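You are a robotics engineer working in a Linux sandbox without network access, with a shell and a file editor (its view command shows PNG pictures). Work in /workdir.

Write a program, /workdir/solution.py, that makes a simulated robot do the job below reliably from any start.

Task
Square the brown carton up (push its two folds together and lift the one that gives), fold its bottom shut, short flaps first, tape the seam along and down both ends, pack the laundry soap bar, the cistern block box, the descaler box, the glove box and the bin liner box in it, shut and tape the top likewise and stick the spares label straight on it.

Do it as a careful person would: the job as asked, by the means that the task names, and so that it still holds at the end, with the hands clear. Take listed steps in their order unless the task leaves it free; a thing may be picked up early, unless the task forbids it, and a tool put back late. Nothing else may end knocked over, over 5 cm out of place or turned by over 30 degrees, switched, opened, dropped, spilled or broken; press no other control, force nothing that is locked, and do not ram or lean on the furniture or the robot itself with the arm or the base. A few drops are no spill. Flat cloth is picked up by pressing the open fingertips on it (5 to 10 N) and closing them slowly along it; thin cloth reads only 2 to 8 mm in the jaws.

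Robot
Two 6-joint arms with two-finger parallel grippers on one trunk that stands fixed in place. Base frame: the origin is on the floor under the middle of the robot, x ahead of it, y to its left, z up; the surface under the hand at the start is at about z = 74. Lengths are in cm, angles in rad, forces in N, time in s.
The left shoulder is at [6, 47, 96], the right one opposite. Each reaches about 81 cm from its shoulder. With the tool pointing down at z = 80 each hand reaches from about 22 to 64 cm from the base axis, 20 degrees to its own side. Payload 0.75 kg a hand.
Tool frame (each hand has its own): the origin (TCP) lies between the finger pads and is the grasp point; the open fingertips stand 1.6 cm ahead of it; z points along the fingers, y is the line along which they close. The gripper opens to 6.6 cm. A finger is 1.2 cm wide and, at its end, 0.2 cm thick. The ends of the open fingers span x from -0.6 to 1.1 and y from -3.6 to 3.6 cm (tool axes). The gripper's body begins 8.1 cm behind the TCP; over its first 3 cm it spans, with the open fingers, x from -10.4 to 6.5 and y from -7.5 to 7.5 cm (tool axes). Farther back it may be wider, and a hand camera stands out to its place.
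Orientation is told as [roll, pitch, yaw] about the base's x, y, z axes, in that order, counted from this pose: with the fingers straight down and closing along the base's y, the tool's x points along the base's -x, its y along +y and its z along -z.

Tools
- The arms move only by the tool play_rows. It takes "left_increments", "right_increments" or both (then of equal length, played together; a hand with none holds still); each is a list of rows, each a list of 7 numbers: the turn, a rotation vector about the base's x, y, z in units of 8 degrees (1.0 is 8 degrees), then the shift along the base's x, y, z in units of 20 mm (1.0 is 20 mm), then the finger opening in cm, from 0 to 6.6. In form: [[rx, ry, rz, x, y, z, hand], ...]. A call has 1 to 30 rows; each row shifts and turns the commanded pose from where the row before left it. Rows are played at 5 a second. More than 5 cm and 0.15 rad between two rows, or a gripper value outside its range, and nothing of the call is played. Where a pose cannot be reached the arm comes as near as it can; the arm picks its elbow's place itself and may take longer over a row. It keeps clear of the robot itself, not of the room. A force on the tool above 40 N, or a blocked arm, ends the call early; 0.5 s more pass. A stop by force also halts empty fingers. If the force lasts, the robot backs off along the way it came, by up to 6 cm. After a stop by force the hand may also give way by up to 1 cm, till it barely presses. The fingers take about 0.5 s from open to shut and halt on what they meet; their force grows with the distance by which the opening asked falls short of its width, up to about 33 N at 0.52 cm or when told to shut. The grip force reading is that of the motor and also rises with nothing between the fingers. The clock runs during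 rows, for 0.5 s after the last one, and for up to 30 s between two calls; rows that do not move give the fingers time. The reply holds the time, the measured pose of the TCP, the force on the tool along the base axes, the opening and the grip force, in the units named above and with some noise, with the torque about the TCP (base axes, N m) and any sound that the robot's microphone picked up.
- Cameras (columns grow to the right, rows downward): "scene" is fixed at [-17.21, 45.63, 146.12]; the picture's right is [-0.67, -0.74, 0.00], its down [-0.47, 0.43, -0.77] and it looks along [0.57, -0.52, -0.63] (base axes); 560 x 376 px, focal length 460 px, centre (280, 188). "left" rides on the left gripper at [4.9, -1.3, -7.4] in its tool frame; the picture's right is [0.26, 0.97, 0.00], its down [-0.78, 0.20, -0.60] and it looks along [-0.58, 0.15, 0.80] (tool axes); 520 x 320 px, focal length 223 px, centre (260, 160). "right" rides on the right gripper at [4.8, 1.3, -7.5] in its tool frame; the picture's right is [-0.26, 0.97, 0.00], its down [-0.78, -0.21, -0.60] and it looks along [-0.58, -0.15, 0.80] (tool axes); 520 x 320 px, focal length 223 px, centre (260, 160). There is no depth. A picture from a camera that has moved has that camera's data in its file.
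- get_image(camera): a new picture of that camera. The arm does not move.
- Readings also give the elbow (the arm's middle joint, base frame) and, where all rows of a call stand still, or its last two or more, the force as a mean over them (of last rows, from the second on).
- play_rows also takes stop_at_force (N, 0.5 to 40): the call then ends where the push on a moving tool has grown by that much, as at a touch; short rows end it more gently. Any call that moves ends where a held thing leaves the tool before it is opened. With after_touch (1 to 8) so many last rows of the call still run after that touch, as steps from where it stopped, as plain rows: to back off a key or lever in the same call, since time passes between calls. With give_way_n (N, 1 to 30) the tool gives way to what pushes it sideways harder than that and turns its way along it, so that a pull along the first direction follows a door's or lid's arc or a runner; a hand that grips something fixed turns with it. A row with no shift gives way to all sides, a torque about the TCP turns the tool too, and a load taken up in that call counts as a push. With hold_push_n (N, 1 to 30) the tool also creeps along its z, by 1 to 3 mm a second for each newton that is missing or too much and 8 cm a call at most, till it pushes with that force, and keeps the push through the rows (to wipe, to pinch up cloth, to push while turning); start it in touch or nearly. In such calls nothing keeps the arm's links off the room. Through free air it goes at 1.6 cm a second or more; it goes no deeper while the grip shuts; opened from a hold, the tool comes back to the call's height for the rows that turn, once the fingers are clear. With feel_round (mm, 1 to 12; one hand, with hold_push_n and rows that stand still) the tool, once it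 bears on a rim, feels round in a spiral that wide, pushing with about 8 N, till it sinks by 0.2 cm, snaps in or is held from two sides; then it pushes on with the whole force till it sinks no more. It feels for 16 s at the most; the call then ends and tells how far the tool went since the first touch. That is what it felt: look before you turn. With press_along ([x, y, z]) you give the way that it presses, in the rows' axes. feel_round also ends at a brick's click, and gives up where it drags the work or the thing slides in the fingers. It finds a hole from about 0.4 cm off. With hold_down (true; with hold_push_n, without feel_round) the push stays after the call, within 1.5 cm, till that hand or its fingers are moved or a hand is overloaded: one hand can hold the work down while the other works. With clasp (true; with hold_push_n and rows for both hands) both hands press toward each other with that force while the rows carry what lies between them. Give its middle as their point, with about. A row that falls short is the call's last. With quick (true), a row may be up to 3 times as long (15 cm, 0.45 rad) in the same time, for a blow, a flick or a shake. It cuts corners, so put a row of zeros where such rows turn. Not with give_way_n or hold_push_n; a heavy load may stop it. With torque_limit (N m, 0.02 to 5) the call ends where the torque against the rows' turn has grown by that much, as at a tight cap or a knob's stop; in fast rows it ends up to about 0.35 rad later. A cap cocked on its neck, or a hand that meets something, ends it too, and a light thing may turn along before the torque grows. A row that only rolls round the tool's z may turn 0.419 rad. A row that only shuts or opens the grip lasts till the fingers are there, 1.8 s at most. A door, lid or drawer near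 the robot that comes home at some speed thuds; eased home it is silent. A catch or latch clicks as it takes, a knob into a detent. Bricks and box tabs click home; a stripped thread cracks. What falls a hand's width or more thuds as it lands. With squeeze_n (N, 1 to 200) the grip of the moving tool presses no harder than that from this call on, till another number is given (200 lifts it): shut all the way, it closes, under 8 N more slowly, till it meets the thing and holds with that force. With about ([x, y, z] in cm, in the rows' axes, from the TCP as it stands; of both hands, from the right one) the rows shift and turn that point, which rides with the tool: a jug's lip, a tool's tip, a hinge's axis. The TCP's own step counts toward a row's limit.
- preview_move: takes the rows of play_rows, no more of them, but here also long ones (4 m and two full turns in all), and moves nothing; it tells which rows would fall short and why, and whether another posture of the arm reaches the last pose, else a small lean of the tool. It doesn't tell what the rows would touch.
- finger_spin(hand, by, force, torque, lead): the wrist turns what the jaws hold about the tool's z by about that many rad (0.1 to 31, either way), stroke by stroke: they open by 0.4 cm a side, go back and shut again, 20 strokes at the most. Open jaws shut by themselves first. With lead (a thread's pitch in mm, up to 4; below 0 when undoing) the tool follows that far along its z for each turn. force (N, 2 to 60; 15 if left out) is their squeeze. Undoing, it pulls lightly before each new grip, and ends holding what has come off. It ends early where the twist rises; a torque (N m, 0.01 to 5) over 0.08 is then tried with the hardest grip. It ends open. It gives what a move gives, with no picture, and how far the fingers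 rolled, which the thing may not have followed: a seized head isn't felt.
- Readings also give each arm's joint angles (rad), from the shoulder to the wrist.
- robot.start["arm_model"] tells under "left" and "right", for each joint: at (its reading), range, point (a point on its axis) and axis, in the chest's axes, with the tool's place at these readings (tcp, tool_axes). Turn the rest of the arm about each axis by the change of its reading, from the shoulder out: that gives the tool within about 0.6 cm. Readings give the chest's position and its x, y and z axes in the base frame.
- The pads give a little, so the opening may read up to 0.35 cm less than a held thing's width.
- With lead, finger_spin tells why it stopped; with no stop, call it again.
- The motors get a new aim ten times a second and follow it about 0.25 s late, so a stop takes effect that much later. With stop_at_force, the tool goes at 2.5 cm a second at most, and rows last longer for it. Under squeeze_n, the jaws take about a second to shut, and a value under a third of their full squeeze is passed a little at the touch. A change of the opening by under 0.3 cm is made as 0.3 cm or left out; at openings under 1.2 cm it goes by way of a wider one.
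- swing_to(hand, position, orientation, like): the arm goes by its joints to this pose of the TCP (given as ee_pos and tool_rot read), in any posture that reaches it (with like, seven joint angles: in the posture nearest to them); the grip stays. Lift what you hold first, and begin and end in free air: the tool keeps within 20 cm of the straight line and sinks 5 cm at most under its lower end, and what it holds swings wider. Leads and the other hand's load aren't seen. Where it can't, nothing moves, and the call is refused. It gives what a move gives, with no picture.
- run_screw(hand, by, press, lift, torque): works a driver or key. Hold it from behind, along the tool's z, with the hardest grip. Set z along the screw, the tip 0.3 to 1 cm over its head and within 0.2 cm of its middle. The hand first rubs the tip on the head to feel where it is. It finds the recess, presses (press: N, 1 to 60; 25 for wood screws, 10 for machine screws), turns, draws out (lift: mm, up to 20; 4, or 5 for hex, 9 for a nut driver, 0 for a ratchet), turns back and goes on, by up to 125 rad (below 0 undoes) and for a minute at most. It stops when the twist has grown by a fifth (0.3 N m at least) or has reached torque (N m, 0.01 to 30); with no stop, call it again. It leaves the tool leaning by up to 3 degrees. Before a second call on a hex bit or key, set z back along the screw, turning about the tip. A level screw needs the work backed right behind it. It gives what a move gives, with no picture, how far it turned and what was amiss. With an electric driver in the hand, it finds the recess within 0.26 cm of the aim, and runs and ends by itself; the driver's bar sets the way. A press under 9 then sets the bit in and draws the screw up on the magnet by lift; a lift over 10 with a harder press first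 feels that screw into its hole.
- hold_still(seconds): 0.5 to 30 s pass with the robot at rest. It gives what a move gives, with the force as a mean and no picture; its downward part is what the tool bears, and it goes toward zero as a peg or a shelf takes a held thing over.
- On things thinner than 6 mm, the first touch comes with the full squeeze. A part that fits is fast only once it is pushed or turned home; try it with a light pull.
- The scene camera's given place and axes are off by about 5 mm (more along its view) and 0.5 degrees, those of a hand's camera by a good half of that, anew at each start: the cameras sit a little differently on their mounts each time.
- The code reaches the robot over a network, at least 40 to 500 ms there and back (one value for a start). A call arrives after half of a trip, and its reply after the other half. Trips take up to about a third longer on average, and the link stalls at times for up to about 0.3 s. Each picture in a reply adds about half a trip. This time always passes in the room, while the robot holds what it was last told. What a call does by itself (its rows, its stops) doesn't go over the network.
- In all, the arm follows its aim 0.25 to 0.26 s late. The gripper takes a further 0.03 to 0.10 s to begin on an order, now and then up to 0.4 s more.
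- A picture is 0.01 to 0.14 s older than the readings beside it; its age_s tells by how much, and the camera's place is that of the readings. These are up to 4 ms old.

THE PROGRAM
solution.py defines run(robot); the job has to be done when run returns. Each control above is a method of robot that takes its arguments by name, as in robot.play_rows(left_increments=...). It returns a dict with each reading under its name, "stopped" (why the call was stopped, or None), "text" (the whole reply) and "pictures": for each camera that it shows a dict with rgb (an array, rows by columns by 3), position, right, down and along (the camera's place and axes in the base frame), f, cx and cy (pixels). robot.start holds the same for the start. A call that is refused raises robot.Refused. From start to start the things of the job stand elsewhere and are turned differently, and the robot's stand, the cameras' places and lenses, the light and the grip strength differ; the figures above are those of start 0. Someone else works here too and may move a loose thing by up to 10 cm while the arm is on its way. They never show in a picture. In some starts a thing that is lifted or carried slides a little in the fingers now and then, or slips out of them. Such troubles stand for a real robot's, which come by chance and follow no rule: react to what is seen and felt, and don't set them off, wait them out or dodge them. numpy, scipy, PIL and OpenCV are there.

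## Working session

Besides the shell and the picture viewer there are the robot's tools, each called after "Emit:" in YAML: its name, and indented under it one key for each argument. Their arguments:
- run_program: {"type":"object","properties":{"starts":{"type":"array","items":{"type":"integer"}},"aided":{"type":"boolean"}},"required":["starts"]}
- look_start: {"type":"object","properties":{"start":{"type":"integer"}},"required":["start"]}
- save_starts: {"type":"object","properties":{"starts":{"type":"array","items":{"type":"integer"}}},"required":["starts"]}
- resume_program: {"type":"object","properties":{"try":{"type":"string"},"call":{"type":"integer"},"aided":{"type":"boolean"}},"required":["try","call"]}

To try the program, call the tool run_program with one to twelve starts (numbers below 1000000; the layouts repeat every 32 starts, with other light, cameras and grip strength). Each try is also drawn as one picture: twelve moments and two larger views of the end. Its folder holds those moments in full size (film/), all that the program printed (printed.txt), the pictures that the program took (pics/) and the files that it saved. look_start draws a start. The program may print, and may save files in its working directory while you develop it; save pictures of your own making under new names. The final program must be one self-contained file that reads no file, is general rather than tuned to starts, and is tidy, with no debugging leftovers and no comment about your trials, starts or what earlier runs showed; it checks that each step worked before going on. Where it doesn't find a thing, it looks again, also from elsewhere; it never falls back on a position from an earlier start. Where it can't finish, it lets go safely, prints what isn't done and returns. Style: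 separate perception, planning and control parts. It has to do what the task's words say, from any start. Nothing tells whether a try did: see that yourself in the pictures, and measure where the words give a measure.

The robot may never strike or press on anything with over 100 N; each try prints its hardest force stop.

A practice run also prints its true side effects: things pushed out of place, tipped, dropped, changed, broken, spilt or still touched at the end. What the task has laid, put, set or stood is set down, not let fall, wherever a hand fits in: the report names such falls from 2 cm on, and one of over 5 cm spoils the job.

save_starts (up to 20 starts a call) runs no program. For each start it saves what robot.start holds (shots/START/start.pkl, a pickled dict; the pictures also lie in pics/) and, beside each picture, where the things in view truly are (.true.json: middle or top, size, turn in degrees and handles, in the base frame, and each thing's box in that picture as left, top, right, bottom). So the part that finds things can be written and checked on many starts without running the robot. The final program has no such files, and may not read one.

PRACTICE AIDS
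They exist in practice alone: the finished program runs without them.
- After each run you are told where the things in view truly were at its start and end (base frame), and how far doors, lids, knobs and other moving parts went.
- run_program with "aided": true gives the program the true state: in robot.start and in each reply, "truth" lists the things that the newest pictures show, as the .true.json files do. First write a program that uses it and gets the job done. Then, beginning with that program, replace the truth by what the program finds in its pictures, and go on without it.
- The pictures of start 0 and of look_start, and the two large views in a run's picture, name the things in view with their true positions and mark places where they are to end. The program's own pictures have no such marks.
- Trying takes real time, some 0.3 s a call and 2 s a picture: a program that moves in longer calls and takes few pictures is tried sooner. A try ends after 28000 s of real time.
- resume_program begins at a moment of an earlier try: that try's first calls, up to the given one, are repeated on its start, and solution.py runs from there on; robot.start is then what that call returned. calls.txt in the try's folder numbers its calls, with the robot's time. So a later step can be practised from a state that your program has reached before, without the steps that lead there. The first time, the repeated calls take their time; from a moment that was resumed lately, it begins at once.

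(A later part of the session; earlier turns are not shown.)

```bash
cd /workdir && cat src/b_perception.py; sed -n 260,353p src/e_control.py
```

```text
# ======================================================================
# Perception: cameras
# ======================================================================

Colour = namedtuple("Colour", "hue spread saturation glare", defaults=[np.inf])
AGAINST = 0.8


class View(Frame):
    """A picture, with its camera's place and axes (right, down, along)."""

    def __init__(self, name, picture, q):
        axes = np.column_stack([picture["right"], picture["down"], picture["along"]])
        super().__init__(picture["position"], Rotation.from_matrix(axes).as_matrix())
        self.name, self.q, self.given = name, q, Frame(self.p, self.R)
        self.rgb, self.f = np.asarray(picture["rgb"], np.uint8), picture["f"]
        self.centre = vec(picture["cx"], picture["cy"]) - 0.5
        self.hsv, self.known = None, {}

    def project(self, points):
        local = self.into(points)
        return local[..., :2] / np.maximum(local[..., 2:], 0.1) * self.f + self.centre

    def rays(self, pixels):
        flat = (np.asarray(pixels, float) - self.centre) / self.f
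        return np.concatenate([flat, np.ones_like(flat[..., :1])], -1) @ self.R.T

    def sample(self, image, points):
        """An image's values at a grid of points; zero outside the picture."""
        pixels = np.where(self.into(points)[..., 2:] > 2, self.project(points), -9).astype(np.float32)
        return cv2.remap(image, pixels, None, cv2.INTER_LINEAR)

    def balance(self, white):
        self.hsv = cv2.cvtColor((cv2.GaussianBlur(self.rgb, (0, 0), 0.8) / white).astype(np.float32), cv2.COLOR_RGB2HSV)
        return self

    def evidence(self, colour):
        """For each pixel: 1 if it has the colour, 0 if the black robot or glare may hide it, else below 0."""
        if colour not in self.known:
            hue, saturation, light = cv2.split(self.hsv)
            has = (np.abs(wrap(hue - colour.hue)) <= colour.spread) & (saturation >= colour.saturation)
            dark = (light < 0.55) & (saturation * light < 0.12)
            has = cv2.morphologyEx(np.uint8(has & ~dark), cv2.MORPH_CLOSE, np.ones((7, 7)))
            lacks = ~dark & (light < colour.glare)
            self.known[colour] = cv2.GaussianBlur(np.float32(np.where(has, 1, -AGAINST * lacks)), (0, 0), 1.5)
        return self.known[colour]

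    def ahead(self, points):
        """The corners of that part of a convex solid which is ahead of the camera."""
        depth = self.into(points)[:, 2:] - 1.5
        front = depth[:, 0] > 0
        cuts = [points[front] + (p - points[front]) * depth[front] / (depth[front] - d)
                for p, d in zip(points[~front], depth[~front])]
        return np.vstack([points[front], *cuts])

    def covered(self, colour, outlines):
        """The evidence in the pixels that convex outlines cover."""
        hulls = [self.project(points) for points in map(self.ahead, outlines) if len(points)]
        if not hulls:
            return np.zeros(0)
        corners = np.vstack(hulls)
        low, high = (np.clip(ends, 0, self.rgb.shape[1::-1]).astype(int) for ends in (corners.min(0), corners.max(0) + 2))
        if (low >= high).any():
            return np.zeros(0)
        canvas = np.zeros((high - low)[::-1], np.uint8)
        for hull in hulls:
            cv2.fillConvexPoly(canvas, cv2.convexHull(np.int32(16 * (hull - low))), 1, shift=4)
        return self.evidence(colour)[low[1]:high[1], low[0]:high[0]][canvas.view(bool)]


class Calibration:
    """How the arms and cameras differ from their readings.

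    For each camera: the shift and turn of its mount; for those on an arm also the
    shift of the arm's foot and the offsets of its joints.
    """

    SPREAD = np.array([
        *[[0.2, 0.2, 0.4] + [0.004] * 3 + [0.4, 0.4, 0.08] + [0.015, 0.005, 0.008, 0.05, 0.025, 0.045]] * 2,
        [0.4, 0.4, 0.7] + [0.007] * 3 + [0.0] * 9])

    def __init__(self, values=None):
        table = np.zeros(self.SPREAD.shape)
        if values is not None:
            table[self.SPREAD > 0] = values * self.SPREAD[self.SPREAD > 0]
        rows = dict(zip((*HANDS, "scene"), table))
        self.mount = {name: Frame(row[:3], from_rotvec(row[3:6])) for name, row in rows.items()}
        self.foot = {hand: rows[hand][6:9] for hand in HANDS}
        self.offset = {hand: rows[hand][9:] for hand in HANDS}

    def on_arm(self, hand, q, frame):
        """Where a frame that rides on the tool truly is, at these joint readings."""
        read, true = Frame(*forward(hand, q)[:2]), Frame(*forward(hand, q + self.offset[hand])[:2])
        return Frame(true.out(read.into(frame.p)) + self.foot[hand], true.R @ read.R.T @ frame.R)

    def camera(self, view):
        frame = self.on_arm(view.name, view.q, view.given) if view.name in HANDS else view.given
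        return Frame(frame.out(self.mount[view.name].p), frame.R @ self.mount[view.name].R)

    def correct(self, view):
        frame = self.camera(view)
        view.p, view.R = frame.p, frame.R
        return view


def finger_mask(views):
    """The part of a hand camera's pictures that stays dark whatever it looks at."""
    brightest = np.percentile([cv2.blur(view.rgb.max(2), (3, 3)) for view in views], 90, axis=0)
    return ndimage.binary_dilation(brightest < 0.5 * np.percentile(brightest, 75), iterations=4)


def features(view, hidden):
    gray = cv2.resize(cv2.cvtColor(view.rgb, cv2.COLOR_RGB2GRAY), None, fx=2, fy=2, interpolation=cv2.INTER_CUBIC)
    free = None if hidden is None else np.kron(~hidden, np.ones((2, 2))).astype(np.uint8)
    keys, words = cv2.SIFT_create(1500, contrastThreshold=0.025, enable_precise_upscale=True).detectAndCompute(gray, free)
    if not keys:
        return np.zeros((0, 2)), np.zeros((0, 128))
    return (np.array([k.pt for k in keys]) - 0.5) / 2, np.sqrt(words / words.sum(1, keepdims=True))


def match(a, b, found_a, found_b, slack):
    """Pairs of features that look alike and whose rays nearly meet ahead of both cameras."""
    ra, rb = (r / np.linalg.norm(r, axis=1, keepdims=True) for r in (a.rays(found_a[0]), b.rays(found_b[0])))
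    if min(len(ra), len(rb)) < 2:
        return []
    base = unit(b.p - a.p)
    na, nb = np.cross(base, ra), np.cross(base, rb)
    scale = np.hypot(np.linalg.norm(na, axis=1)[:, None], np.linalg.norm(nb, axis=1))
    meets = (np.abs(na @ rb.T) < slack * scale) & (na @ nb.T > 0) & ((ra @ base)[:, None] - rb @ base > -slack)
    unlike = np.sqrt(np.maximum(2 - 2 * found_a[1] @ found_b[1].T, 0))
    unlike[~meets] = 0.62
    best, second = unlike.argmin(1), np.partition(unlike, 1, axis=1)[:, 1]
    return [(i, j) for i, j in enumerate(best)
            if unlike[i, j] < min(0.45, 0.8 * second[i]) and unlike[:, j].argmin() == i]


class Tracks:
    """Spots that are seen in several views."""

    def __init__(self, views, found, slack, chained):
        self.views = views
        pixels = np.vstack([f[0] for f in found])
        owner = np.concatenate([np.full(len(f[0]), k) for k, f in enumerate(found)])
        first = np.searchsorted(owner, range(len(views)))
        pairs = np.array([(first[a] + i, first[b] + j) for a in range(len(views)) for b in range(a)
                          if np.linalg.norm(views[a].p - views[b].p) > 2
                          for i, j in match(views[a], views[b], found[a], found[b], slack)], int).reshape(-1, 2)
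        members, self.track = pairs.ravel(), np.arange(pairs.size) // 2
        if chained:
            links = sparse.coo_matrix((np.ones(len(pairs)), pairs.T), shape=(len(owner),) * 2)
            members = np.unique(pairs)
            self.track = np.unique(csgraph.connected_components(links)[1][members], return_inverse=True)[1]
        self.owner, self.pixels = owner[members], pixels[members]
        self.focal = np.array([view.f for view in views])[self.owner]
        self.flat = (self.pixels - np.array([view.centre for view in views])[self.owner]) / self.focal[:, None]
        self.range = np.full(len(members), 40.0)
        self.sum = sparse.csr_matrix((np.ones(len(members)), (self.track, np.arange(len(members)))))

    def errors(self, cameras):
        """By how many pixels each sighting misses the place where its track's rays meet."""
        p, R = np.array([c.p for c in cameras])[self.owner], np.array([c.R for c in cameras])[self.owner]
        normals = R[:, :, :2] - R[:, :, 2:] * self.flat[:, None, :]
        weighted = normals @ normals.transpose(0, 2, 1) / self.range[:, None, None] ** 2
        left = (self.sum @ weighted.reshape(-1, 9)).reshape(-1, 3, 3) + 1e-12 * np.eye(3)
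        self.points = np.linalg.solve(left, (self.sum @ np.einsum("nij,nj->ni", weighted, p))[..., None])[..., 0]
        local = np.einsum("ni,nij->nj", self.points[self.track] - p, R)
        self.depth = np.maximum(local[:, 2], 5.0)
        return (local[:, :2] / self.depth[:, None] - self.flat) * self.focal[:, None]

    def misses(self, cameras):
        """For each sighting, the error of its whole track; endless for spots too near or too far."""
        self.errors(cameras)
        self.range = self.depth
        squares = (self.errors(cameras) ** 2).sum(1) + 1e9 * ((self.depth < 12) | (self.depth > 400))
        return np.sqrt(self.sum @ squares / (np.bincount(self.track) - 1))[self.track]


def calibrate(views):
    """The calibration under which the views agree best, and the spots that they agree on."""
    hidden = {hand: finger_mask([view for view in views if view.name == hand]) for hand in HANDS}
    found = [features(view, hidden.get(view.name)) for view in views]
    values = np.zeros(np.count_nonzero(Calibration.SPREAD))

    def cameras(v):
        calibration = Calibration(v)
        return [calibration.camera(view) for view in views]

    for slack, chained, tolerances in ((0.11, False, (16, 10, 6, 4, 2.5, 1.5)), (0.012, False, (1.5, 1)),
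                                       (0.005, True, (1.5, 1, 1, 0.8, 0.8))):
        tracks = Tracks([Calibration(values).correct(view) for view in views], found, slack, chained)
        for tolerance in tolerances:
            miss = tracks.misses(cameras(values))
            scale = (1 / (1 + (miss / tolerance) ** 2) / tolerance)[:, None]
            values = gauss_newton(lambda v: np.r_[(tracks.errors(cameras(v)) * scale).ravel(), v], values)
    agreeing = [views[k].name for k in tracks.owner[miss < 1]]
    if min(agreeing.count(hand) for hand in HANDS) < 150:
        raise Setback("the cameras' pictures do not agree")
    return Calibration(values), tracks.points[np.unique(tracks.track[miss < 1])]

    FINDERS = {FLAT: find_flat, GUN: find_gun, LABEL: find_label, **{name: partial(find_item, name) for name in ITEMS}}
    SHIFTS = (0 * X, 4 * X + 2 * Z, 5 * Z - 3 * X)

    def __init__(self, body, world):
        self.body, self.world, self.white = body, world, {}

    def view(self, camera):
        view = self.body.picture(camera)
        return view.balance(self.white[camera]) if self.white else view

    def tour(self, hand, poses, most=None):
        """Views from those of the poses that the hand can reach."""
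        views = []
        for pose in poses:
            if len(views) != most and self.body.can_reach(hand, pose):
                self.body.travel(hand, [pose])
                views.append(self.view(hand))
        return views

    def look_around(self, shift):
        views = []
        for hand in HANDS:
            self.body.rest(OTHER[hand])
            views += self.tour(hand, [shifted(pose, shift) for pose in survey_poses(hand)])
        self.body.rest("right")
        return views + [self.view("scene")]

    def survey(self):
        """Calibrate the arms and cameras on pictures from all around, and find everything in them."""
        views, missing = [], ["table"]
        for shift in self.SHIFTS:
            views += self.look_around(shift)
            try:
                calibration, spots = calibrate(views)
            except Setback:
                continue
            self.body.adopt(calibration)
            views = [calibration.correct(view) for view in views]
            self.white = {name: table_colour([view for view in views if view.name == name]) for name in (*HANDS, "scene")}
            views = [view.balance(self.white[view.name]) for view in views]
            found = {LEAFLET: find_leaflet(spots), **{name: find(views) for name, find in self.FINDERS.items()}}
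            missing = [name for name in found if found[name] is None]
            if not missing:
                self.world.things, self.world.table = {FEEDER: found[LABEL], **found}, find_table(views)
                return
        raise Failure(f"the {missing[0]} is not to be seen")

    def glance(self, name, hand):
        """Where a thing is, if the hand's camera sees it from here about where it was."""
        return find_near(SHAPES[name], self.world.things[name], [self.view(hand)])

    def look_for(self, name, hand, poses, most=None):
        found = self.FINDERS[name](self.tour(hand, poses, most) + [self.view("scene")])
        if found and self.world.on_table([found.p], -5):
            self.world.things[name] = found
        return self.world.things[name] is found

    def find(self, name, hand):
        """Look down on a thing. If it is not where it was, search the hand's half of the table first."""
        for shift in self.SHIFTS + self.SHIFTS[:2]:
            place = self.world.things[name].p
            if not self.look_for(name, hand, overhead_poses(hand, place + shift), 2):
                self.look_for(name, hand, [shifted(pose, shift) for pose in survey_poses(hand)])
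            elif np.linalg.norm(self.world.things[name].p - place) < 11:
                return self.world.things[name]
        raise Failure(f"the {name} is not to be seen")

    def find_flat(self):
        """Which way round the flat carton lies is hard to tell from a few views, so it is taken to be as before."""
        before = self.world.things[FLAT]
        self.body.rest("left")
        found = self.find(FLAT, "right")
        self.world.things[FLAT] = upright(*found.p, before.yaw + wrap(found.yaw - before.yaw, 180))
        return self.world.things[FLAT]

    def sees_packed(self, name):
        carton = self.world.things[CARTON]
        self.body.rest("left")
        views = self.tour("right", look_in_poses(carton.rim), 1)
        return any(area_inside(carton, ITEMS[name].colour, view) > 7 for view in views)

    def watch(self, guess=None, *others, hands=HANDS):
        """Find the erected carton near where it is expected, or else standing in one of some other ways."""
        guess = self.world.things[CARTON] = guess or self.world.things[CARTON]
        views = []
        for shift in (0 * X, 6 * X - 4 * Z):
            for hand in hands[::-1]:
                views += self.tour(hand, [shifted(pose, shift) for pose in watch_poses(hand, guess.rim.p)], 2)
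            views.append(self.view("scene"))
            if found := find_carton([guess, *others], [floor_ignored(view, self.world.near_edge) for view in views]):
                self.world.things[CARTON] = found
                return found
        raise Failure("the carton does not stand as it should")
```

```bash
cd /workdir && cat src/b_things.py
```

```text
# ======================================================================
# Perception: things, found by laying their coloured shapes over the pictures
# ======================================================================

TABLE = 74.0
PLATFORM_TOP = 83
PLATFORM = span((-30, -65, 76.8), (17.7, 65, PLATFORM_TOP))
CARD, RED, TEAL = Colour(34, 11, 0.2), Colour(2, 12, 0.25), Colour(190, 14, 0.09)
RED_OR_BROWN, COLOURED, BLACK = Colour(18, 28, 0.2), Colour(0, 180, 0.13), Colour(0, -1, 0)
PALE = 0.08

Item = namedtuple("Item", "size hand colour")
ITEMS = {"laundry soap bar": Item((9.5, 5.2, 3.4), "left", Colour(54, 11, 0.33)),
         "cistern block box": Item((9.8, 5.0, 3.0), "left", Colour(220, 16, 0.22)),
         "descaler box": Item((8.2, 4.4, 3.6), "left", Colour(145, 25, 0.17)),
         "glove box": Item((10.5, 5.0, 3.8), "right", Colour(332, 18, 0.15)),
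         "bin liner box": Item((11.0, 4.4, 4.0), "right", Colour(268, 22, 0.15))}
FLAT, CARTON, GUN, LABEL, FEEDER, LEAFLET = "flat carton", "carton", "tape gun", "label", "label feeder", "leaflet"
HALF_LENGTH, HALF_WIDTH, WALL, FLAP = 12.2, 8.7, 10.6, 8.3
UPRIGHT = 15
FLAT_SIZE = vec(40.7, 27.7, 1.0)
LABEL_LENGTH, LABEL_WIDTH, FEEDER_HEIGHT = 11.4, 7.6, 7.5


def corners(low, high):
    return np.array(list(product(*zip(low, high))), float)


def grid(frame, xs, ys):
    return frame.out(np.stack(np.meshgrid(xs, ys, [0.0], indexing="ij"), -1)[:, :, 0])


def table_colour(views):
    """What the grey table looks like to one camera."""
    points = grid(upright(0, 0, TABLE, 0), np.arange(24, 56), np.arange(-64, 56))
    seen = np.vstack([view.sample(view.rgb, points).reshape(-1, 3) for view in views])
    seen = seen[seen.min(1) > 0]
    return np.median(seen[seen[:, 2] >= 0.8 * np.percentile(seen[:, 2], 92)], axis=0)


class Fit:
    """A shape laid over some views. shape(eye, *values) gives, by colour, the convex outlines seen from the eye."""

    def __init__(self, shape, views, values):
        self.shape, self.views, self.values = shape, views, vec(*values)
        self.pixels = np.concatenate([view.covered(*part) for view in views for part in shape(view.p, *values).items()])
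        self.score = self.pixels.sum()

    @property
    def support(self):
        """The share of the shape's visible pixels that have its colour; low if hardly any are visible."""
        return np.count_nonzero(self.pixels > 0.2) / (np.count_nonzero(np.abs(self.pixels) > 0.2) + 60)

    def refined(self, steps, fineness=0.05):
        steps = vec(*steps)
        found = optimize.minimize(lambda u: -Fit(self.shape, self.views, self.values + u * steps).score, 0 * steps,
                                  method="Nelder-Mead", options={"initial_simplex": np.eye(len(steps) + 1, len(steps)),
                                                                 "xatol": fineness, "fatol": np.inf})
        return Fit(self.shape, self.views, self.values + found.x * steps)


def best_fit(shape, views, guesses, steps, keep=4):
    def score(fit):
        return fit.score
    rough = sorted((Fit(shape, views, guess) for guess in guesses), key=score)[-keep:]
    return max((fit.refined(steps, 0.15) for fit in rough), key=score).refined(-0.5 * vec(*steps))


def steepness(view, points):
    return (view.p - points)[..., 2] / np.linalg.norm(view.p - points, axis=-1)


def survey_map(views, colour, height):
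    """A grid at some height over the table, and each view's vote for a colour at its points."""
    points = grid(upright(0, 0, TABLE + height, 0), np.arange(12, 84, 0.5), np.arange(-84, 72, 0.5))
    return points, np.array([view.sample(view.evidence(colour), points) * steepness(view, points) ** 3 for view in views])


def patch(views, colour, height, width):
    """Where the views agree on a patch of some colour and width at some height over the table."""
    points, votes = survey_map(views, colour, height)
    share = np.maximum(votes, 0).sum(0) / (np.abs(votes).sum(0) + 1)
    middle, around = (ndimage.gaussian_filter(share, size * width, mode="constant") for size in (0.6, 2.4))
    return points.reshape(-1, 3)[np.argmax(middle - 2 * around)]


def from_above(views, place):
    """The views that look down on a place most steeply."""
    least = 0.7 * max(steepness(view, place) for view in views)
    return [view for view in views if steepness(view, place) > least]


def item_shape(item, saturations, eye, frame, glare=np.inf):
    """A small box is coloured but for a band along its top and one of its ends. Glare may make it pale or white."""
    half = vec(*item.size) / 2
    faces = [(Z, (-1, -0.45, 1), (1, 1, 1)), (X, (1, -1, -1), (1, 1, 1)),
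             (Y, (-1, 1, -1), (1, 1, 1)), (-Y, (-1, -1, -1), (1, -1, 1))]
    outlines = [frame.out(half * corners(low, high)) for normal, low, high in faces if frame.into(eye) / half @ normal > 1]
    return {item.colour._replace(saturation=saturation, glare=glare): outlines for saturation in saturations}


def find_item(name, views):
    def lying(x, y, yaw):
        return Block((x, y, TABLE + item.size[2] / 2), rot(Z, yaw), item.size)

    def shape(*saturations):
        return lambda eye, *values: item_shape(item, saturations, eye, lying(*values))
    item = ITEMS[name]
    place = patch(views, item.colour, item.size[2], 5)
    guesses = [(*upright(*place, yaw).out(-0.5 * Y)[:2], yaw) for yaw in range(0, 360, 30)]
    fit = best_fit(shape(PALE, item.colour.saturation), from_above(views, place), guesses, (1, 1, 8), 8)
    vivid = Fit(shape(item.colour.saturation), fit.views, fit.values)
    return lying(*fit.values) if fit.support > 0.45 and vivid.support > 0.2 else None


def area_inside(carton, colour, view):
    """How many square cm of a colour a view shows in the open carton."""
    points = grid(carton, np.arange(-HALF_LENGTH, HALF_LENGTH, 0.5), np.arange(-HALF_WIDTH, HALF_WIDTH, 0.5)) - 1.5 * Z
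    return np.count_nonzero(view.sample(view.evidence(colour), points) > 0.2) / 4


def find_flat(views):
    """The flat carton's frame on the table. Its x points from the fold with the short wall on top to the other one."""
    outline = corners(FLAT_SIZE * (-0.5, -0.5, 0), FLAT_SIZE * (0.5, 0.5, 0.9))
    place = patch(views, CARD, 1, 25)
    views, guesses = from_above(views, place), [(*place[:2], yaw) for yaw in range(0, 180, 15)]
    fit = best_fit(lambda eye, x, y, yaw: {CARD: [upright(x, y, TABLE, yaw).out(outline)]}, views, guesses, (1, 1, 3), 2)
    x, y, yaw = fit.values

    def slits(frame):
        """How much darker than its surroundings the card is where the slits between the flaps would be."""
        points = grid(frame, np.arange(-6.5, -0.4, 0.1), np.r_[-12:-6, 7:13]) + 1.3 * Z
        lines = np.hstack([view.sample(view.hsv[..., 2], points)[:, view.sample(view.evidence(CARD), points[::60]).min(0) > 0]
                           for view in views])
        return np.sum(1 - lines.min(0) / np.median(lines, axis=0)) / (lines.shape[1] + 1)
    return max((upright(x, y, TABLE, yaw + turn) for turn in (0, 180)), key=slits) if fit.support > 0.85 else None


# The gun's frame: origin where the handle begins, x toward the roller, y toward the roll, z up as it lies.
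GUN_HEIGHT, HUB, ROLLER = 2.9, vec(5.7, 2.7, 2.5), vec(16.2, -3.3, 0)
CIRCLE = np.array([(cosd(a), sind(a), 0) for a in range(0, 360, 20)])
HANDLE = corners((-13.1, -1.05, -1.2), (-0.1, 1.05, 1.2))
ROLL, TAPE_END = (np.vstack([(*middle[:2], z) + radius * CIRCLE for z in (2.5, -2.5)]) for middle, radius in ((HUB, 5.3), (ROLLER, 1.2)))
# Roll, pitch and the height of the roll's middle: the right side up, upside down, and on edge with the handle down or propped up.
GUN_LIES = [(0, 0, GUN_HEIGHT), (180, -4, 3.1), (-90, -21, 5.4), (-90, 0, 5.4)]


def on_edge(gun):
    return abs(gun.R[2, 2]) < 0.5


def gun_shape(eye, gun):
    """The red handle and hub. From below, a grey plate hides all but the end of the one and the edge of the other."""
    handle, hub = HANDLE, HUB + 3.6 * CIRCLE
    if gun.into(eye)[2] < 0:
        handle, hub = np.minimum(handle, (-5, 9, 9)), hub[hub[:, 1] > 3.5] * (1, 1, -1)
    return {RED: [gun.out(handle), gun.out(hub)]}


def roll_shape(eye, gun):
    parts = [ROLL[ROLL[:, 1] > 3.5]] if gun.into(eye)[2] < -8 else [ROLL, TAPE_END]
    return {RED_OR_BROWN: [gun.out(part) for part in parts]}


def resting_gun_shape(eye, gun):
    return gun_shape(eye, gun) | (roll_shape(eye, gun) if on_edge(gun) else {})


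def find_gun(views):
    """The gun on the table, whichever way it lies. Its red parts tell where it is, and its roll which way is meant."""
    def fitted(roll, pitch, height):
        def lying(x, y, yaw):
            R = rot(Z, yaw) @ rot(Y, pitch) @ rot(X, roll)
            return Frame((x, y, TABLE + height - R[2, :2] @ HUB[:2]), R)
        guesses = [(*lying(*place[:2], yaw).out(-part)[:2], yaw) for yaw in range(0, 360, 8) for part in (HUB, -5 * X, -9 * X)]
        fit = best_fit(lambda eye, *values: gun_shape(eye, lying(*values)), from_above(views, place), guesses, (0.8, 0.8, 4))
        gun = lying(*fit.values)
        return fit.score + Fit(lambda eye: roll_shape(eye, gun), fit.views, ()).score, fit.support > (0.55 if roll else 0.75), gun
    place = patch(views, RED, GUN_HEIGHT + HUB[2], 7)
    _, seen, gun = max((fitted(*lie) for lie in GUN_LIES), key=lambda found: found[0])
    return gun if seen else None


def label_shape(label, ground):
    """The teal band at the end of the label to which its x points, and a margin of what the label lies on."""
    end, side = LABEL_LENGTH / 2, LABEL_WIDTH / 2
    parts = {TEAL: [((end - 2.3, -side, 0), (end, side, 0))],
             ground: [((-2, way * side, 0), (end, way * (side + 1.6), 0)) for way in (1, -1)]
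             + [((end, -side, 0), (end + 2, side, 0))]}
    return {colour: [label.out(corners(*ends)) for ends in outlines] for colour, outlines in parts.items()}


def band_shape(eye, label):
    """The two ends of the teal band, between which it bears white lettering."""
    end, side = LABEL_LENGTH / 2, LABEL_WIDTH / 2
    return {TEAL: [label.out(corners((end - 2.3, way * (side - 2.2), 0), (end, way * side, 0))) for way in (1, -1)]}


def find_label(views, height=FEEDER_HEIGHT, ground=BLACK):
    def lying(x, y, yaw):
        return upright(*vec(x, y, TABLE + height) - rot(Z, yaw) @ X * (LABEL_LENGTH / 2 - 1.15), yaw)
    place = patch(views, TEAL, height, 3)
    views, guesses = from_above(views, place), [(*place[:2], yaw) for yaw in range(-72, 73, 12)]
    label = lying(*best_fit(lambda eye, *values: label_shape(lying(*values), ground), views, guesses, (0.8, 0.8, 4)).values)
    return label if Fit(lambda eye: band_shape(eye, label), views, ()).support > 0.3 else None


SHAPES = {GUN: resting_gun_shape, LABEL: lambda eye, label: label_shape(label, BLACK),
          **{name: partial(item_shape, item, [0.55 * item.colour.saturation], glare=1.12) for name, item in ITEMS.items()}}


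def find_near(shape, frame, views):
    """Where exactly a thing lies, if it still lies about at a frame."""
    fit = best_fit(lambda eye, *values: shape(eye, frame.moved(*values)), views, [(0, 0, 0)], (0.8, 0.8, 4))
    unmoved = Fit(fit.shape, views, (0, 0, 0))
    if not alike(frame, frame.moved(*fit.values), 1.3, 7):
        return frame if unmoved.support > 0.8 and unmoved.score > 0.9 * fit.score else None
    return frame.moved(*fit.values) if fit.support > 0.5 else None


def slid(held, swivel, x=0.0, z=0.0, roll=0.0):
    """A frame in the tool's frame after it has moved between the pads. To roll, it has to prise them apart."""
    R = rot(Z, roll) @ rot(Y, swivel)
    return Frame(vec(x, 0, z) + Z - R @ Z, R).frame(held)


def find_held(shape, tool, held, views, support):
    """Where a thing lies in the tool's frame that lay at `held` in it."""
    guesses, steps = [(angle, 0, 0) for angle in (-30, -15, 0, 15, 30)], (4, 0.5, 0.5)
    fit = best_fit(lambda eye, *values: shape(eye, tool.frame(slid(held, *values))), views, guesses, steps, 2)
    return slid(held, *fit.refined(steps).values) if fit.support > support else None


def find_leaflet(spots):
    """The leaning sheet on which most of the spots beyond the things lie, as a thick block."""
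    spots = spots[span((50, -70, TABLE + 3), (98, 40, TABLE + 30)).distance(spots) < 0]

    def on_sheet(R):
        depths = spots @ R[:, 0]
        counts, edges = np.histogram(depths, np.arange(-60, 120, 0.5))
        return spots[np.abs(depths - edges[np.convolve(counts, (1, 1)).argmax()]) < 0.5] @ R
    R = max((rot(Z, yaw) @ rot(Y, lean) for yaw in range(-40, 41) for lean in range(20, 41, 2)), key=lambda R: len(on_sheet(R)))
    if len(on_sheet(R)) < 40:
        return None
    low, high = np.percentile(on_sheet(R), (1.5, 98.5), axis=0) + ((0, -7, -6), (10, 3, 1))
    return Block(R @ (low + high) / 2, R, high - low)


def find_table(views):
    """The space over the grey table top."""
    points, votes = survey_map(views, COLOURED, 0)
    grey = points[votes.sum(0) < -0.7 * np.abs(votes).sum(0) - 0.05]

    def edge(inward, low, high):
        counts, places = np.histogram(grey @ inward, np.arange(low, high, 0.5) + 0.25)
        return places[np.convolve(counts, (1, 1, 1, -1, -1, -1), "valid").argmax() + 3]
    return span((edge(X, 14, 38), edge(Y, -90, -58), 0), (100, -edge(-Y, -78, -44), 2 * TABLE))


class Carton(Frame):
    """The erected carton: the middle of its walls, with x along the long ones and z toward the flaps to be worked on.

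    `flaps` are the angles by which the near, far, right and left one are folded in;
    `skirt` is how far open flaps stand out at the other end.
    """

    def __init__(self, p, R, skirt, flaps=(0, 0, 0, 0), shear=0.0):
        super().__init__(p, R)
        self.skirt, self.flaps, self.shear = skirt, vec(*flaps), shear
        self.rim, self.across = Frame(self.out(WALL / 2 * Z), R), rot(Z, shear) @ Y

    def outlines(self):
        along, across = (HALF_LENGTH + 0.15) * X, (HALF_WIDTH + 0.15) * self.across
        parts = [corners((-1, -1, -WALL - self.skirt), (1, 1, 0.2)) @ (along, across, Z)]
        for middle, half, angle in zip((-along, along, -across, across), (across, across, along, along), self.flaps):
            flap = (FLAP + 0.2) * (Z * cosd(angle) - unit(middle) * sind(angle))
            parts.append(corners((1, -0.97, 0), (1, 0.97, 1)) @ (middle, half, flap))
        return [self.rim.out(part) for part in parts]

    @property
    def bulk(self):
        points = self.into(np.vstack(self.outlines()))
        return self.block(span(points.min(0), points.max(0)))


def varied(carton, x, y, yaw, shear, *long_flaps):
    """The carton moved, sheared and with its long flaps turned. Any flap that is folded in keeps it nearly square."""
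    play = 3 if carton.skirt < 1 or carton.flaps[0] > UPRIGHT else 40
    flaps = (*carton.flaps[:2], *np.minimum(long_flaps or carton.flaps[2:], 90))
    return Carton(carton.p + (x, y, 0), rot(Z, yaw) @ carton.R, carton.skirt, flaps, np.clip(shear, -play, play))


def floor_ignored(view, near_edge):
    """The wooden floor, which shows before the table's near edge, looks like card."""
    pixels = np.dstack(np.indices(view.rgb.shape[:2])[::-1])
    past_edge = view.rays(pixels) @ np.cross(vec(near_edge + 1, 0, TABLE) - view.p, Y) > 0
    other = copy(view)
    other.known = {CARD: np.minimum(view.evidence(CARD), past_edge)}
    return other


def find_carton(guesses, views):
    """The carton, standing on the same side as the one of some guesses that fits best."""
    def rough(guess):
        places = [(x, y, 0, guess.shear) for x, y in product((-8, 0, 8), repeat=2)]
        return best_fit(lambda eye, *values: {CARD: varied(guess, *values).outlines()}, views, places, (2, 2, 5, 5), 2)
    fit, guess = max(((rough(guess), guess) for guess in guesses), key=lambda pair: pair[0].score)
    fit = Fit(fit.shape, views, (*fit.values, *guess.flaps[2:])).refined((0.5, 0.5, 2, 3, -6, -6))
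    return varied(guess, *fit.values) if fit.support > 0.8 else None


class World:
    """What is known of the table, and a frame for each thing that stands on it."""

    BULK = {GUN: [span((-13.3, -1.1, -1.2), (0, 1.1, 1.2)), span((0, -2.7, -2.9), (11.1, 8.1, 2.9)),
                  span((11, -4.5, -2.9), (17.4, 0, 2.9))],
            FEEDER: [span((-3.4, -6, -FEEDER_HEIGHT), (8.4, 6, 0))],
            LABEL: [span((-LABEL_LENGTH / 2, -LABEL_WIDTH / 2, -0.3), (0, LABEL_WIDTH / 2, 0.1))],
            FLAT: [span(FLAT_SIZE * (-0.5, -0.5, 0), FLAT_SIZE * (0.5, 0.5, 1.3))]}

    def __init__(self):
        self.table = None
        self.things = {"unseen things": span((15, -80, 60), (90, 80, 84)), "unseen leaflet": span((60, -55, 60), (90, 12, 102))}

    def bulk(self, name, frame=None):
        frame = frame or self.things[name]
        if name in self.BULK:
            return [frame.block(part) for part in self.BULK[name]]
        return [frame.bulk if name == CARTON else frame]

    def obstacles(self, ignore=()):
        return [PLATFORM] + [block for name in self.things if name not in ignore for block in self.bulk(name)]

    def on_table(self, points, margin):
        return self.table.distance(points).max() < -margin

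    @property
    def near_edge(self):
        return self.table.p[0] - self.table.size[0] / 2
```

```bash
cd /workdir && sed -n 1,328p src/d_plan.py; sed -n 432,520p src/d_plan.py
```

```text
# ======================================================================
# Planning: the hands' paths at the carton
# ======================================================================

def chained(stages):
    """Stages of keys, each beginning with the last key of the one before."""
    before = [[]] + [keys[-1:] for keys in stages.values()]
    return {stage: last + keys for last, (stage, keys) in zip(before, stages.items())}


def sliding_paths(flat, goal):
    """By hand, just over the flat carton: one stroke of fingertips toward the goal. One hand shifts it, two turn it."""
    turn = np.clip(wrap(goal.yaw - flat.yaw), -45, 45) * (np.linalg.norm(goal.p - flat.p) < 3)
    hands, apart = (HANDS, 11) if abs(turn) > 5 else (("right",), 0)

    def pose_at(hand, part):
        tips = upright(*flat.p + part * (goal.p - flat.p), (part - 0.5) * turn).out(apart * SIDE[hand] + 2 * Z)
        outward = unit((tips - shoulder(hand)) * (1, 1, 0))
        R = tool_axes(0.15 * outward - Z, -outward)
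        return Pose(tips - TIP * R[:, 2], R, OPEN)
    paths = sweep_both(pose_at, [(0,), (1,)], 0.7, 0.05)
    return {hand: paths[hand] for hand in hands}


def dragged(path, height):
    """A path at another height, which first stands still for the pressure to grow."""
    return [pose._replace(p=vec(*pose.p[:2], height)) for pose in path[:1] * 4 + path]


Folds = namedtuple("Folds", "x y z yaw opening slant left right skew grip left_depth right_depth squeeze gap",
                   defaults=(0, -70, -70, 0, OPEN, 0.25, 0.1, 0, 0))


def incline(angle, sign=1):
    return vec(sign * cosd(angle), 0, sind(angle))


def folded_tube(*key):
    """The carton seen as a four-sided tube: its frame, and half of a long and of a short wall in it.

    x, y is the tube's middle, z the height of its lowest edge and yaw the way from the left
    fold to the right one. Its walls stand at `opening` to each other, the lower long one at `slant`.
    """
    k = Folds(*key)
    long, short = 12.1 * incline(k.slant), 8.6 * incline(k.slant + k.opening)
    return upright(k.x, k.y, k.z + 0.4 + short[2] - long[2], k.yaw), long, short


def tube_points(*key):
    tube, long, short = folded_tube(*key)
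    return tube.out(span((-1, -1, -1.06), (1, 1, 1)).surface(0.4) @ (long, short, FLAT_SIZE[1] / 2 * Y))


def fold_pose(hand, *key):
    """A hand with its lower fingertip at one of the tube's two folds.

    `left` and `right` tell how steeply the hands point, the depths how far past the folds their fingertips reach.
    """
    k, inward, (tube, long, short) = Folds(*key), SIDE[hand][1], folded_tube(*key)
    slope, depth, skew = (k.left, k.left_depth, k.skew) if hand == "left" else (k.right, k.right_depth, 0)
    z, across = incline(slope, inward), inward * unit(long + short)
    tips = -inward * (long + short) - k.gap * across + depth * z + k.grip / 2 * incline(slope + 90, inward)
    R = tool_axes(z, -Y) @ rot(Y, -skew)
    return tube.pose(Pose(tips - TIP * R[:, 2], R, k.grip, k.squeeze * across))


def fold_distance(key):
    return 2 * np.linalg.norm(sum(folded_tube(*key)[1:]))


def squaring_keys(flat, bed, skew):
    """By stages, from above the flat carton to the squared tube, lying on a long wall at `bed`."""
    def lying(opening, shift=0.0, **more):
        middle = flat.out((8.6 * (cosd(opening) - 1) + shift) * X)
        return Folds(*middle, flat.yaw, opening, skew=skew)._replace(**more)
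    apart = lying(2, gap=1.2)
    ajar = lying(40, 2, left=-48, right=-72, squeeze=4, left_depth=0.3)
    caught = lying(52, 6, slant=-8, left=-36, right=-55, grip=3, squeeze=3.5, left_depth=0.1)
    raised = caught._replace(z=caught.z + 1, opening=58, slant=-14, left=-33, right=-48, grip=2)
    lifted = Folds(*bed.p + Z, bed.yaw, 70, -25, -15, -35, grip=2, left_depth=0.1, squeeze=3.5)
    square = lifted._replace(opening=95, slant=-36, left=0, right=-30, grip=1.5, squeeze=3)
    bent = square._replace(opening=138, slant=-46, left=5, squeeze=2)
    tipped = square._replace(z=bed.p[2], opening=98, slant=-12, left=-30, right=-50, grip=0)
    down = tipped._replace(opening=82, slant=0, left=-48, right=-60, squeeze=0)
    return chained({
        "reach": [apart._replace(z=apart.z + 9), apart._replace(z=apart.z + 1.5)],
        "lower": [apart._replace(left_depth=-0.2, right_depth=0.4)],
        "ready": [apart],
        "meet": [lying(2), lying(2, squeeze=3)],
        "prise": [lying(3, squeeze=11), lying(12, left=-67, right=-72, squeeze=10), lying(22, left=-59, right=-74, squeeze=6.5)],
        "catch": [ajar, caught, raised],
        "bend": [lifted, square, bent],
        "lay": [square._replace(opening=108, z=bed.p[2], grip=0), tipped, down],
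        "leave": [down._replace(gap=3, z=down.z + 2.5), down._replace(gap=5, z=down.z + 14)]})


def carry_pose(x, y, z, yaw, roll, pitch, lean, along):
    """The right hand pinching a long flap of the tube whose middle is at x, y, z; at roll 90 it lies, that flap on top."""
    R = rot(Y, -lean) @ DOWN
    tips = vec(along, -HALF_WIDTH, WALL / 2 + FLAP - 3.4)
    return Frame((x, y, z), rot(Z, yaw) @ rot(Y, pitch) @ rot(X, -roll)).pose(Pose(tips - TIP * R[:, 2], R, 0))


def lying_tube(bed):
    return Carton(bed.p + (HALF_WIDTH + 0.2) * Z, rot(Z, bed.yaw + 180) @ rot(X, -90), FLAP + 0.2)


def upturned(place):
    return Carton(place.p + (WALL / 2 + FLAP + 0.1) * Z, place.R, FLAP + 0.1)


def on_end(place):
    return Carton(place.p + (HALF_LENGTH + 0.2) * Z, place.R @ rot(Y, -90), 0.3)


def on_bottom(place):
    return Carton(place.p + (WALL / 2 + 0.15) * Z, place.R, 0.15)


def footing(carton, point=(0, 0, 0)):
    """The place on the table under a point of the carton, turned as its long walls are."""
    along = carton.R[:, 0] - carton.R[2, 0] * carton.R[:, 2]
    return upright(*carton.out(point)[:2], TABLE, heading(along))


def standing_up(bed, goal, lean):
    """From the tube lying on its bed to the tube on end at the goal. The hand points down a little, to clear the platform."""
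    yaw, over = bed.yaw % 180, bed.p + 23 * Z
    first = upright(*bed.p, yaw).out((0, 0.63, 8.8))
    keys = [(*first, yaw, 86), (*bed.p + 14 * Z, yaw, 85), (*over, yaw - 10, 45), (*over, yaw - 45, 5),
            (*goal.p + 23 * Z, goal.yaw, 0), (*goal.p + (WALL / 2 + FLAP + 0.2) * Z, goal.yaw, 0)]
    return sweep(carry_pose, [(*key, 0, lean, 0) for key in keys])


def short_flap_paths(carton, end, most):
    """By stages: pinch the near (-1) or far (1) flap, bend it in by `most`, and let it spring back.

    The fingers open only when the flap is nearly level: a flap that is merely pushed shoves the light carton along.
    """
    outward, first = end * np.cross(carton.across, Z), 25 * (end > 0)

    def along(angle):
        return Z * cosd(angle) - outward * sind(angle)

    def pose_at(radius, angle, lean, grip):
        z = carton.across * sind(14) - along(lean) * cosd(14)
        outer_tip = end * HALF_LENGTH * X + radius * along(angle) + 2 * carton.across
        return carton.rim.pose(Pose(outer_tip - TIP * z - along(lean - 90) * grip / 2, tool_axes(z, -carton.across), grip))
    over = sweep(pose_at, [(6, 0, first, 0), (6, first, first, 0), (6, 58, 55, 0), (6, 74, 53, 0), (6, 94, 47, 1.3),
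                           (5.8, 100, 28, 3), (5.5, 105, 5, OPEN), (5.5, most, 3, OPEN)], 0.6)
    back = sweep(pose_at, [(5.5, angle, 3, OPEN) for angle in (most, 90, 55)])
    return {"reach": descent(over[0]._replace(grip=4 + first / 10), 7), "over": over,
            "back": back + descent(back[-1], 7)[::-1]}


def wedge_paths(carton):
    """By stages: the right hand's open fingers go into the gap between the short flaps, which holds both down."""
    def pose_at(height, grip, along):
        z = rot(X, -4) @ -Z
        return carton.rim.pose(Pose(vec(along, -5.3, height) - TIP * z, tool_axes(z, Y), grip))
    stages = chained({"reach": [(11, OPEN, 0), (4, OPEN, 0)], "in": [(-2.5, OPEN, 0)], "out": [(0, 3, 0), (4, 3, 3), (12, 3, 3)]})
    return {stage: sweep(pose_at, keys) for stage, keys in stages.items()}


def long_flap_pose(hand, along, radius, angle, slope, sole, grip, down=0.0, push=0.0):
    """Carton frame: a hand from its side, on that side's long flap by the point `sole` cm behind its lower fingertip."""
    side = SIDE[hand]
    z = -side * cosd(slope) - Z * sind(slope)
    up = Z * cosd(slope) - side * sind(slope)
    touch = X * along + side * (HALF_WIDTH - radius * sind(angle)) + Z * (0.2 + radius * cosd(angle) + 0.2 * sind(angle))
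    return Pose(touch + (sole - TIP) * z + (grip / 2 + 0.2 + 0.47 * sole) * up, tool_axes(z, X), grip,
                -down * Z - push * side)


def long_flap_keys(hand, begun):
    """By stages, for a flap that is folded in by `begun`.

    The flap is drawn over by its edge under some pressure, which keeps the light carton from sliding.
    A finger that slid on the flap would drag the carton, so it changes its hold only above the sprung-back flap.
    """
    def by_edge(angle, down=0):
        return 8.3, angle, 26, 2.5, OPEN, down

    def by_tip(angle, down=0, radius=5.5):
        return radius, angle, 40, 0, 2, down
    clear = (9.5, 32, 40, 0, 2)
    drawn = [(8.3, 0, 10, 2.5, 2), (8.3, 0, 10, 2.5, 2, 10), (8.3, 10, 10, 2.5, 2, 10, 2), (8.3, 25, 12, 2.5, 2, 6, 1),
             (8.3, 42, 15, 2.5, 2, 4), (8.3, 58, 20, 2.5, 2, 3)]
    stages = {
        "draw": [(12, 0, 10, 2.5, 2)] + [key for key in drawn if key[1] > min(begun, 55) - 15],
        "crease": [(8.3, 58, 20, 2.5, 2, 3), (8.3, 70, 26, 2.5, 2, 2), by_edge(82, 2), by_edge(90, 6)],
        "hold": [by_edge(90, 6), by_edge(38), clear, by_tip(35), by_tip(90), by_tip(90, 6)],
        "both": [by_tip(90, 6), by_tip(35), clear, by_edge(38), by_edge(90), by_edge(90, 7)],
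        "aside": [by_edge(90, 7), by_edge(65), (4, 40, 30, 0, 0), (3.5, 90, 30, 0, 0), (3.5, 90, 30, 0, 0, 9)]}
    along = -5.5 if hand == "left" else 6.0
    return {stage: [(along, *key, 0, 0)[:8] for key in keys] for stage, keys in stages.items()}


def long_flap_path(carton, hand, *stages):
    keys = [key for stage in stages for key in long_flap_keys(hand, carton.flaps[2 + (hand == "left")])[stage]]
    return [carton.rim.pose(pose) for pose in sweep(partial(long_flap_pose, hand), keys)]


def clasp_pose(hand, x, y, z, yaw, roll, gap, squeeze):
    """Both open fingertips on the long wall of the hand's side. Their pads grip it only end on."""
    side = SIDE[hand]
    R = tool_axes(-side, rot(Y, roll) @ -Z)
    return upright(x, y, z, yaw).pose(Pose(side * (HALF_WIDTH + 0.2 + gap + TIP), R, OPEN, -squeeze * side))


def tipping_keys(tube, rest):
    """By stages, from the carton on its top flaps to the carton on its far end wall at `rest`."""
    start, end = tube.out((-4.5, 0, -3.5)), rest.out((WALL / 2 - 3.5, 0, HALF_LENGTH + 4.7))
    return chained({
        "reach": [(*start + 8 * Z, tube.yaw, 0, 2.5, 0), (*start, tube.yaw, 0, 1.2, 0)],
        "lift": [(*start, tube.yaw, 0, 0, 0), (*start, tube.yaw, 0, 0, 9), (*start + 9 * Z, tube.yaw, 0, 0, 9)],
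        "turn": [(*end + 9 * Z, rest.yaw, 90, 0, 9)],
        "lower": [(*end, rest.yaw, 90, 0, 9), (*end, rest.yaw, 90, 0, 0), (*end, rest.yaw, 90, 4, 0)]})


def righting(rest, goal):
    """From the carton on its end wall to the carton on its bottom at the goal."""
    middle = on_end(rest).p
    keys = [(*middle, rest.yaw, -90), (*middle + 5 * Z, rest.yaw, -85), (*(middle + goal.p) / 2 + 11 * Z, rest.yaw, -45),
            (*goal.p + 13 * Z + 2 * X, goal.yaw, -10), (*goal.p + 10 * Z, goal.yaw, 0),
            (*goal.p + (WALL / 2 + 0.7) * Z, goal.yaw, 0)]
    return sweep(carry_pose, [(*key[:4], 0, key[4], -8, 3) for key in keys])


def dragging(carton, goal):
    """The standing carton slid along the table to the goal."""
    ends = [(*place.p[:2], carton.p[2] + rise, place.yaw) for place, rise in ((carton, 0.35), (goal, 0.45))]
    return sweep(carry_pose, [(*end, 0, 0, 0, 4) for end in ends], 0.5)


# ======================================================================
# Planning: the things to be packed
# ======================================================================

# Each thing's place on the carton's floor, how far ahead of its middle it is gripped, and how the hand
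# tilts toward the robot and leans to the left so that the gripper's body fits between the flaps.
Slot = namedtuple("Slot", "x y ahead tilt lean")
SLOTS = dict(zip(ITEMS, (Slot(6.0, -4.8, -1.0, 28, 25), Slot(-5.8, -5.5, 1.5, 0, 25), Slot(6.8, 0.5, -1.2, 33, 0),
                         Slot(-5.6, 5.3, 1.3, 0, -25), Slot(-4.6, 0.0, 0.6, 0, 0))))
BITE = 1.9


def item_reach(item, ahead, tilt, turn, lean=0):
    """Down to where the fingers stand on either side of a thing that lies flat."""
    R, height = item.R @ rot(Z, turn), item.size[2] / 2 - BITE + abs(sind(lean))
    tool = R @ rot(X, lean) @ rot(Y, -tilt) @ DOWN
    return advance(Pose(item.p + R @ vec(ahead, 0, height) - TIP * tool[:, 2], tool, OPEN))


def packing_pose(x, tilt, y, height, lean, grip):
    """Carton frame, on the table: the fingertips at a place in the open carton."""
    R = rot(X, -lean) @ rot(Y, -tilt) @ DOWN
    return Pose(vec(x, y, height) - TIP * R[:, 2], R, grip)


def packing_paths(floor, name):
    """By stages: in over the flap on the hand's side, down until the thing's lower edge is on the floor, and out."""
    slot, ((_, width, height), hand, _) = SLOTS[name], ITEMS[name]
    side, free = SIDE[hand][1], width + 0.9
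    low = 0.8 + (height - BITE) * cosd(slot.lean) + width / 2 * abs(sind(slot.lean))
    way = [(side * y, z, side * 25) for y, z in ((-1, 25), (-2, 18.5), (-4.3, 15.5), (-4.3, 11))] + [(slot.y, 7.5, slot.lean)]
    stages = {"in": [(*key, 0) for key in way], "down": [(*way[-1], 0), (slot.y, low, slot.lean, 0)],
              "out": [(*key, free) for key in [(slot.y, low, slot.lean)] + way[::-1]]}
    return {stage: [floor.pose(pose) for pose in sweep(partial(packing_pose, slot.x + slot.ahead, slot.tilt), keys)]
            for stage, keys in stages.items()}


# ======================================================================
# Planning: the tape gun
# ======================================================================

NOSE, GUN_WEIGHT = vec(17.2, -3.3, -2.9), 3.5
GUN_BODY = np.vstack([block.surface() for block in World.BULK[GUN]])
GUN_GRASP = Pose(vec(-1.7, 0, -0.5), tool_axes(rot(Y, -15) @ -Z, X), 0.0)
GUN_IN_TOOL = Frame(*GUN_GRASP[:2]).inverse


def holding(gun, held, push=np.zeros(3)):
    """The tool's pose that puts the gun, which lies at `held` in the tool's frame, at `gun`."""
    R = gun.R @ held.R.T
    return Pose(gun.p - R @ held.p, R, 0.0, push)


def tipped(gun, pitch, back, rise=0.0):
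    """The lying gun tipped up on its nose, which is drawn back."""
    level, R = upright(*gun.p, gun.yaw), rot(Y, pitch)
    return level.frame(Frame(NOSE + (-back, 0, rise) - R @ NOSE, R @ level.R.T @ gun.R))


def gun_raising(gun, held, pitch=65):
    """From lying to steep, with the nose on the table: a level gun would swivel in the jaws, and a swivelled one turns back."""
    swivel = np.degrees(to_rotvec(held.R @ GUN_IN_TOOL.R.T)[1])
    keys = [(-swivel, 0, 0), (0, pitch, 12 + np.clip(gun.p[0] - 36, 0, 20))]
    return sweep(lambda undone, *key: holding(tipped(gun, *key), slid(held, undone)), keys, 0.8, 0.05)


def gun_lowering(gun, held, q):
    """From hanging over its place, with the joints at q, to lying there: as steep at first as the wrist allows."""
    here = Pose(*forward("right", q)[:2], 0.0)
    paths = [descent(up[-1], 3) + up[-2::-1] for up in (gun_raising(gun, held, pitch) for pitch in (65, 55, 45))]
    return next((path for path in paths if track("right", line(here, path[0]) + path, q)), paths[-1])


def gun_hoisting(gun, along, turn, back):
    """From lying to dangling from fingers that hold it lightly near the end of its handle."""
    def pose_at(*key):
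        p = tipped(gun, *key).out(along * X)
        outward = (p - shoulder("right")) * (1, 1, 0)
        lean = np.interp(np.linalg.norm(outward), (33, 58), (0, 40)) * unit(outward) @ gun.R[:, 0]
        R = rot(Z, gun.yaw) @ rot(Y, -lean) @ rot(Z, turn) @ DOWN
        return Pose(p - 0.3 * R[:, 2], R, 0.0)
    return sweep(pose_at, [(0, 0, 0), (88, back, 0), (88, back, 7)], 1.2)


def toppled(gun, angle):
    """The gun that stands on edge, tipped toward its top by an angle."""
    edge, R = vec(*gun.out(HUB * (1, 1, np.sign(angle)))[:2], TABLE), rot(np.cross(Z, gun.R[:, 2]), angle)
    return Frame(edge + R @ (gun.p - edge), R @ gun.R)


def toppling_paths(gun, home, spin, side, tilt, turn):
def label_place(rim):
    """On the carton's top, and far enough out for the hand that comes from the robot's side."""
    return Frame(rim.out((np.clip(40.5 - rim.p[0], 0, 3.5), 2.5, 0.3)), rim.R)


def label_pose(ahead, height, slope, grip, down):
    """Label frame, x away from the robot: the fingers over and under the label's near end."""
    z = X * cosd(slope) - Z * sind(slope)
    return Pose(vec(LABEL_BITE - LABEL_LENGTH / 2 + ahead, 0, height) - TIP * z, tool_axes(z, -Y), grip, -down * Z)


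LABEL_IN_TOOL = Frame(*label_pose(0, 9, 25, 0, 0)[:2]).inverse.frame(Frame((-0.3, 0, 7), rot(Y, 48)))


def label_paths(label):
    """By stages: take the label that lies at a frame, or lay it there."""
    stages = {"reach": [(-4, 5, 18, 2.5), (-4, 1.5, 18, 2.5), (0, 0, 18, 2.5)],
              "peel": [(0, 0, 18, 0), (-1, 1, 18, 0), (-2, 3, 18, 0), (-3, 6, 18, 0), (-3, 12, 18, 0)],
              "lay": [(0, 9, 25, 0), (0, 0.7, 25, 0)],
              "leave": [(0, 1, 25, 1.5), (-4, 1.3, 25, 1.5), (-4.5, 1.3, 32, 0)],
              "hold": [(-4.5, 0.3, 32, 0), (-4.5, 0.3, 32, 0, 9)]}
    return {stage: [label.pose(pose) for pose in sweep(label_pose, [(*key, 0)[:5] for key in keys], 0.7)]
            for stage, keys in stages.items()}


def rubbing_pose(x, y, height, down):
    """Label frame: the right hand's shut fingertips on the label, leaning so that they glide on it."""
    R = rot(X, 28) @ rot(Z, -90) @ DOWN
    return Pose(vec(x, y, height + 0.3) - TIP * R[:, 2], R, 0, -down * Z)


def rubbing_paths(label):
    """By stages: tack the label's far half while its near end is still held, then rub all of it down."""
    def rubbed(*spots):
        return [(x, y, 0, 5) for x, y in spots]
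    stages = chained({
        "tack": [(4, -6, 8, 0), (4, 0, 3, 0), (4, 0, 0, 0), *rubbed((4, 0), (2, 0))],
        "rub": [*rubbed((-5.2, 0), (-5.2, 2.7), (5.2, 2.7), (5.2, -2.7), (-5.2, -2.7)), (-5.2, -2.7, 0, 0), (-4, -5, 6, 0)]})
    return {stage: [label.pose(pose) for pose in sweep(rubbing_pose, keys, 0.6)] for stage, keys in stages.items()}


# ======================================================================
# Planning: places to look from
# ======================================================================

def camera_mount(hand):
    """A hand camera's frame in its tool's frame."""
    s = SIDE[hand][1]
    return Frame((4.83, -1.33 * s, -7.45), tool_axes(vec(-0.58, 0.15 * s, 0.8), vec(0.26 * s, 0.97, 0)))


def gaze(hand, eye, target, spin=0.0):
    """The tool's pose from which its camera, at `eye`, has the target clear of the fingers."""
    along, mount = unit(vec(*target) - eye), camera_mount(hand)
    ahead = unit((eye - shoulder(hand)) * (1, 1, 0)) + Z
    R = tool_axes(along, rot(along, spin) @ -ahead) @ tool_axes(mount.R @ vec(0, -0.3, 1), X).T
    return Pose(eye - R @ mount.p, R, OPEN)


def overhead_poses(hand, target):
    """Poses that look down on a place from either side, the steepest first."""
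    inward = unit((shoulder(hand) - target) * (1, 1, 0))
    return [gaze(hand, target + height * Z + back * rot(Z, aside) @ inward, target)
            for height, back in ((22, 10), (32, 11), (22, 16), (22, 22), (32, 22)) for aside in (45, -45)]


def look_in_poses(rim):
    """Poses from which the right hand's camera sees all of the open carton's floor."""
    return [gaze("right", rim.out((x, -5, height)), rim.out(-8 * Z)) for height in (23, 27) for x in (-4, -8)]


def watch_poses(hand, target):
    """Poses that see the whole carton from the hand's side and are out of the other hand's way."""
    return [gaze(hand, vec(x, target[1], 110) + 32 * SIDE[hand], target) for x in (46, 26, 40, 32)]


def survey_poses(hand):
    """Looks over the hand's half of the table, in postures that differ in every joint."""
    mirror = vec(1, SIDE[hand][1], 1)
    return [gaze(hand, mirror * eye, mirror * target, mirror[1] * spin) for eye, target, spin in (
        ((42, 56, 108), (36, 52, 74), -20), ((34, 46, 106), (42, 38, 74), 0), ((48, 42, 104), (42, 30, 74), 70),
        ((32, 28, 108), (42, 28, 74), -60), ((43, 22, 104), (44, 24, 74), 0), ((38, 22, 104), (32, 18, 74), 30),
        ((30, 12, 106), (42, 14, 74), 40), ((34, 20, 100), (60, -10 * mirror[1], 84), -40),
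        ((42, 8, 100), (64, -15 * mirror[1], 84), 50), ((44, 32, 100), (42, -5, 78), 0),
        ((28, 36, 98), (55, 15, 78), 80))]
```

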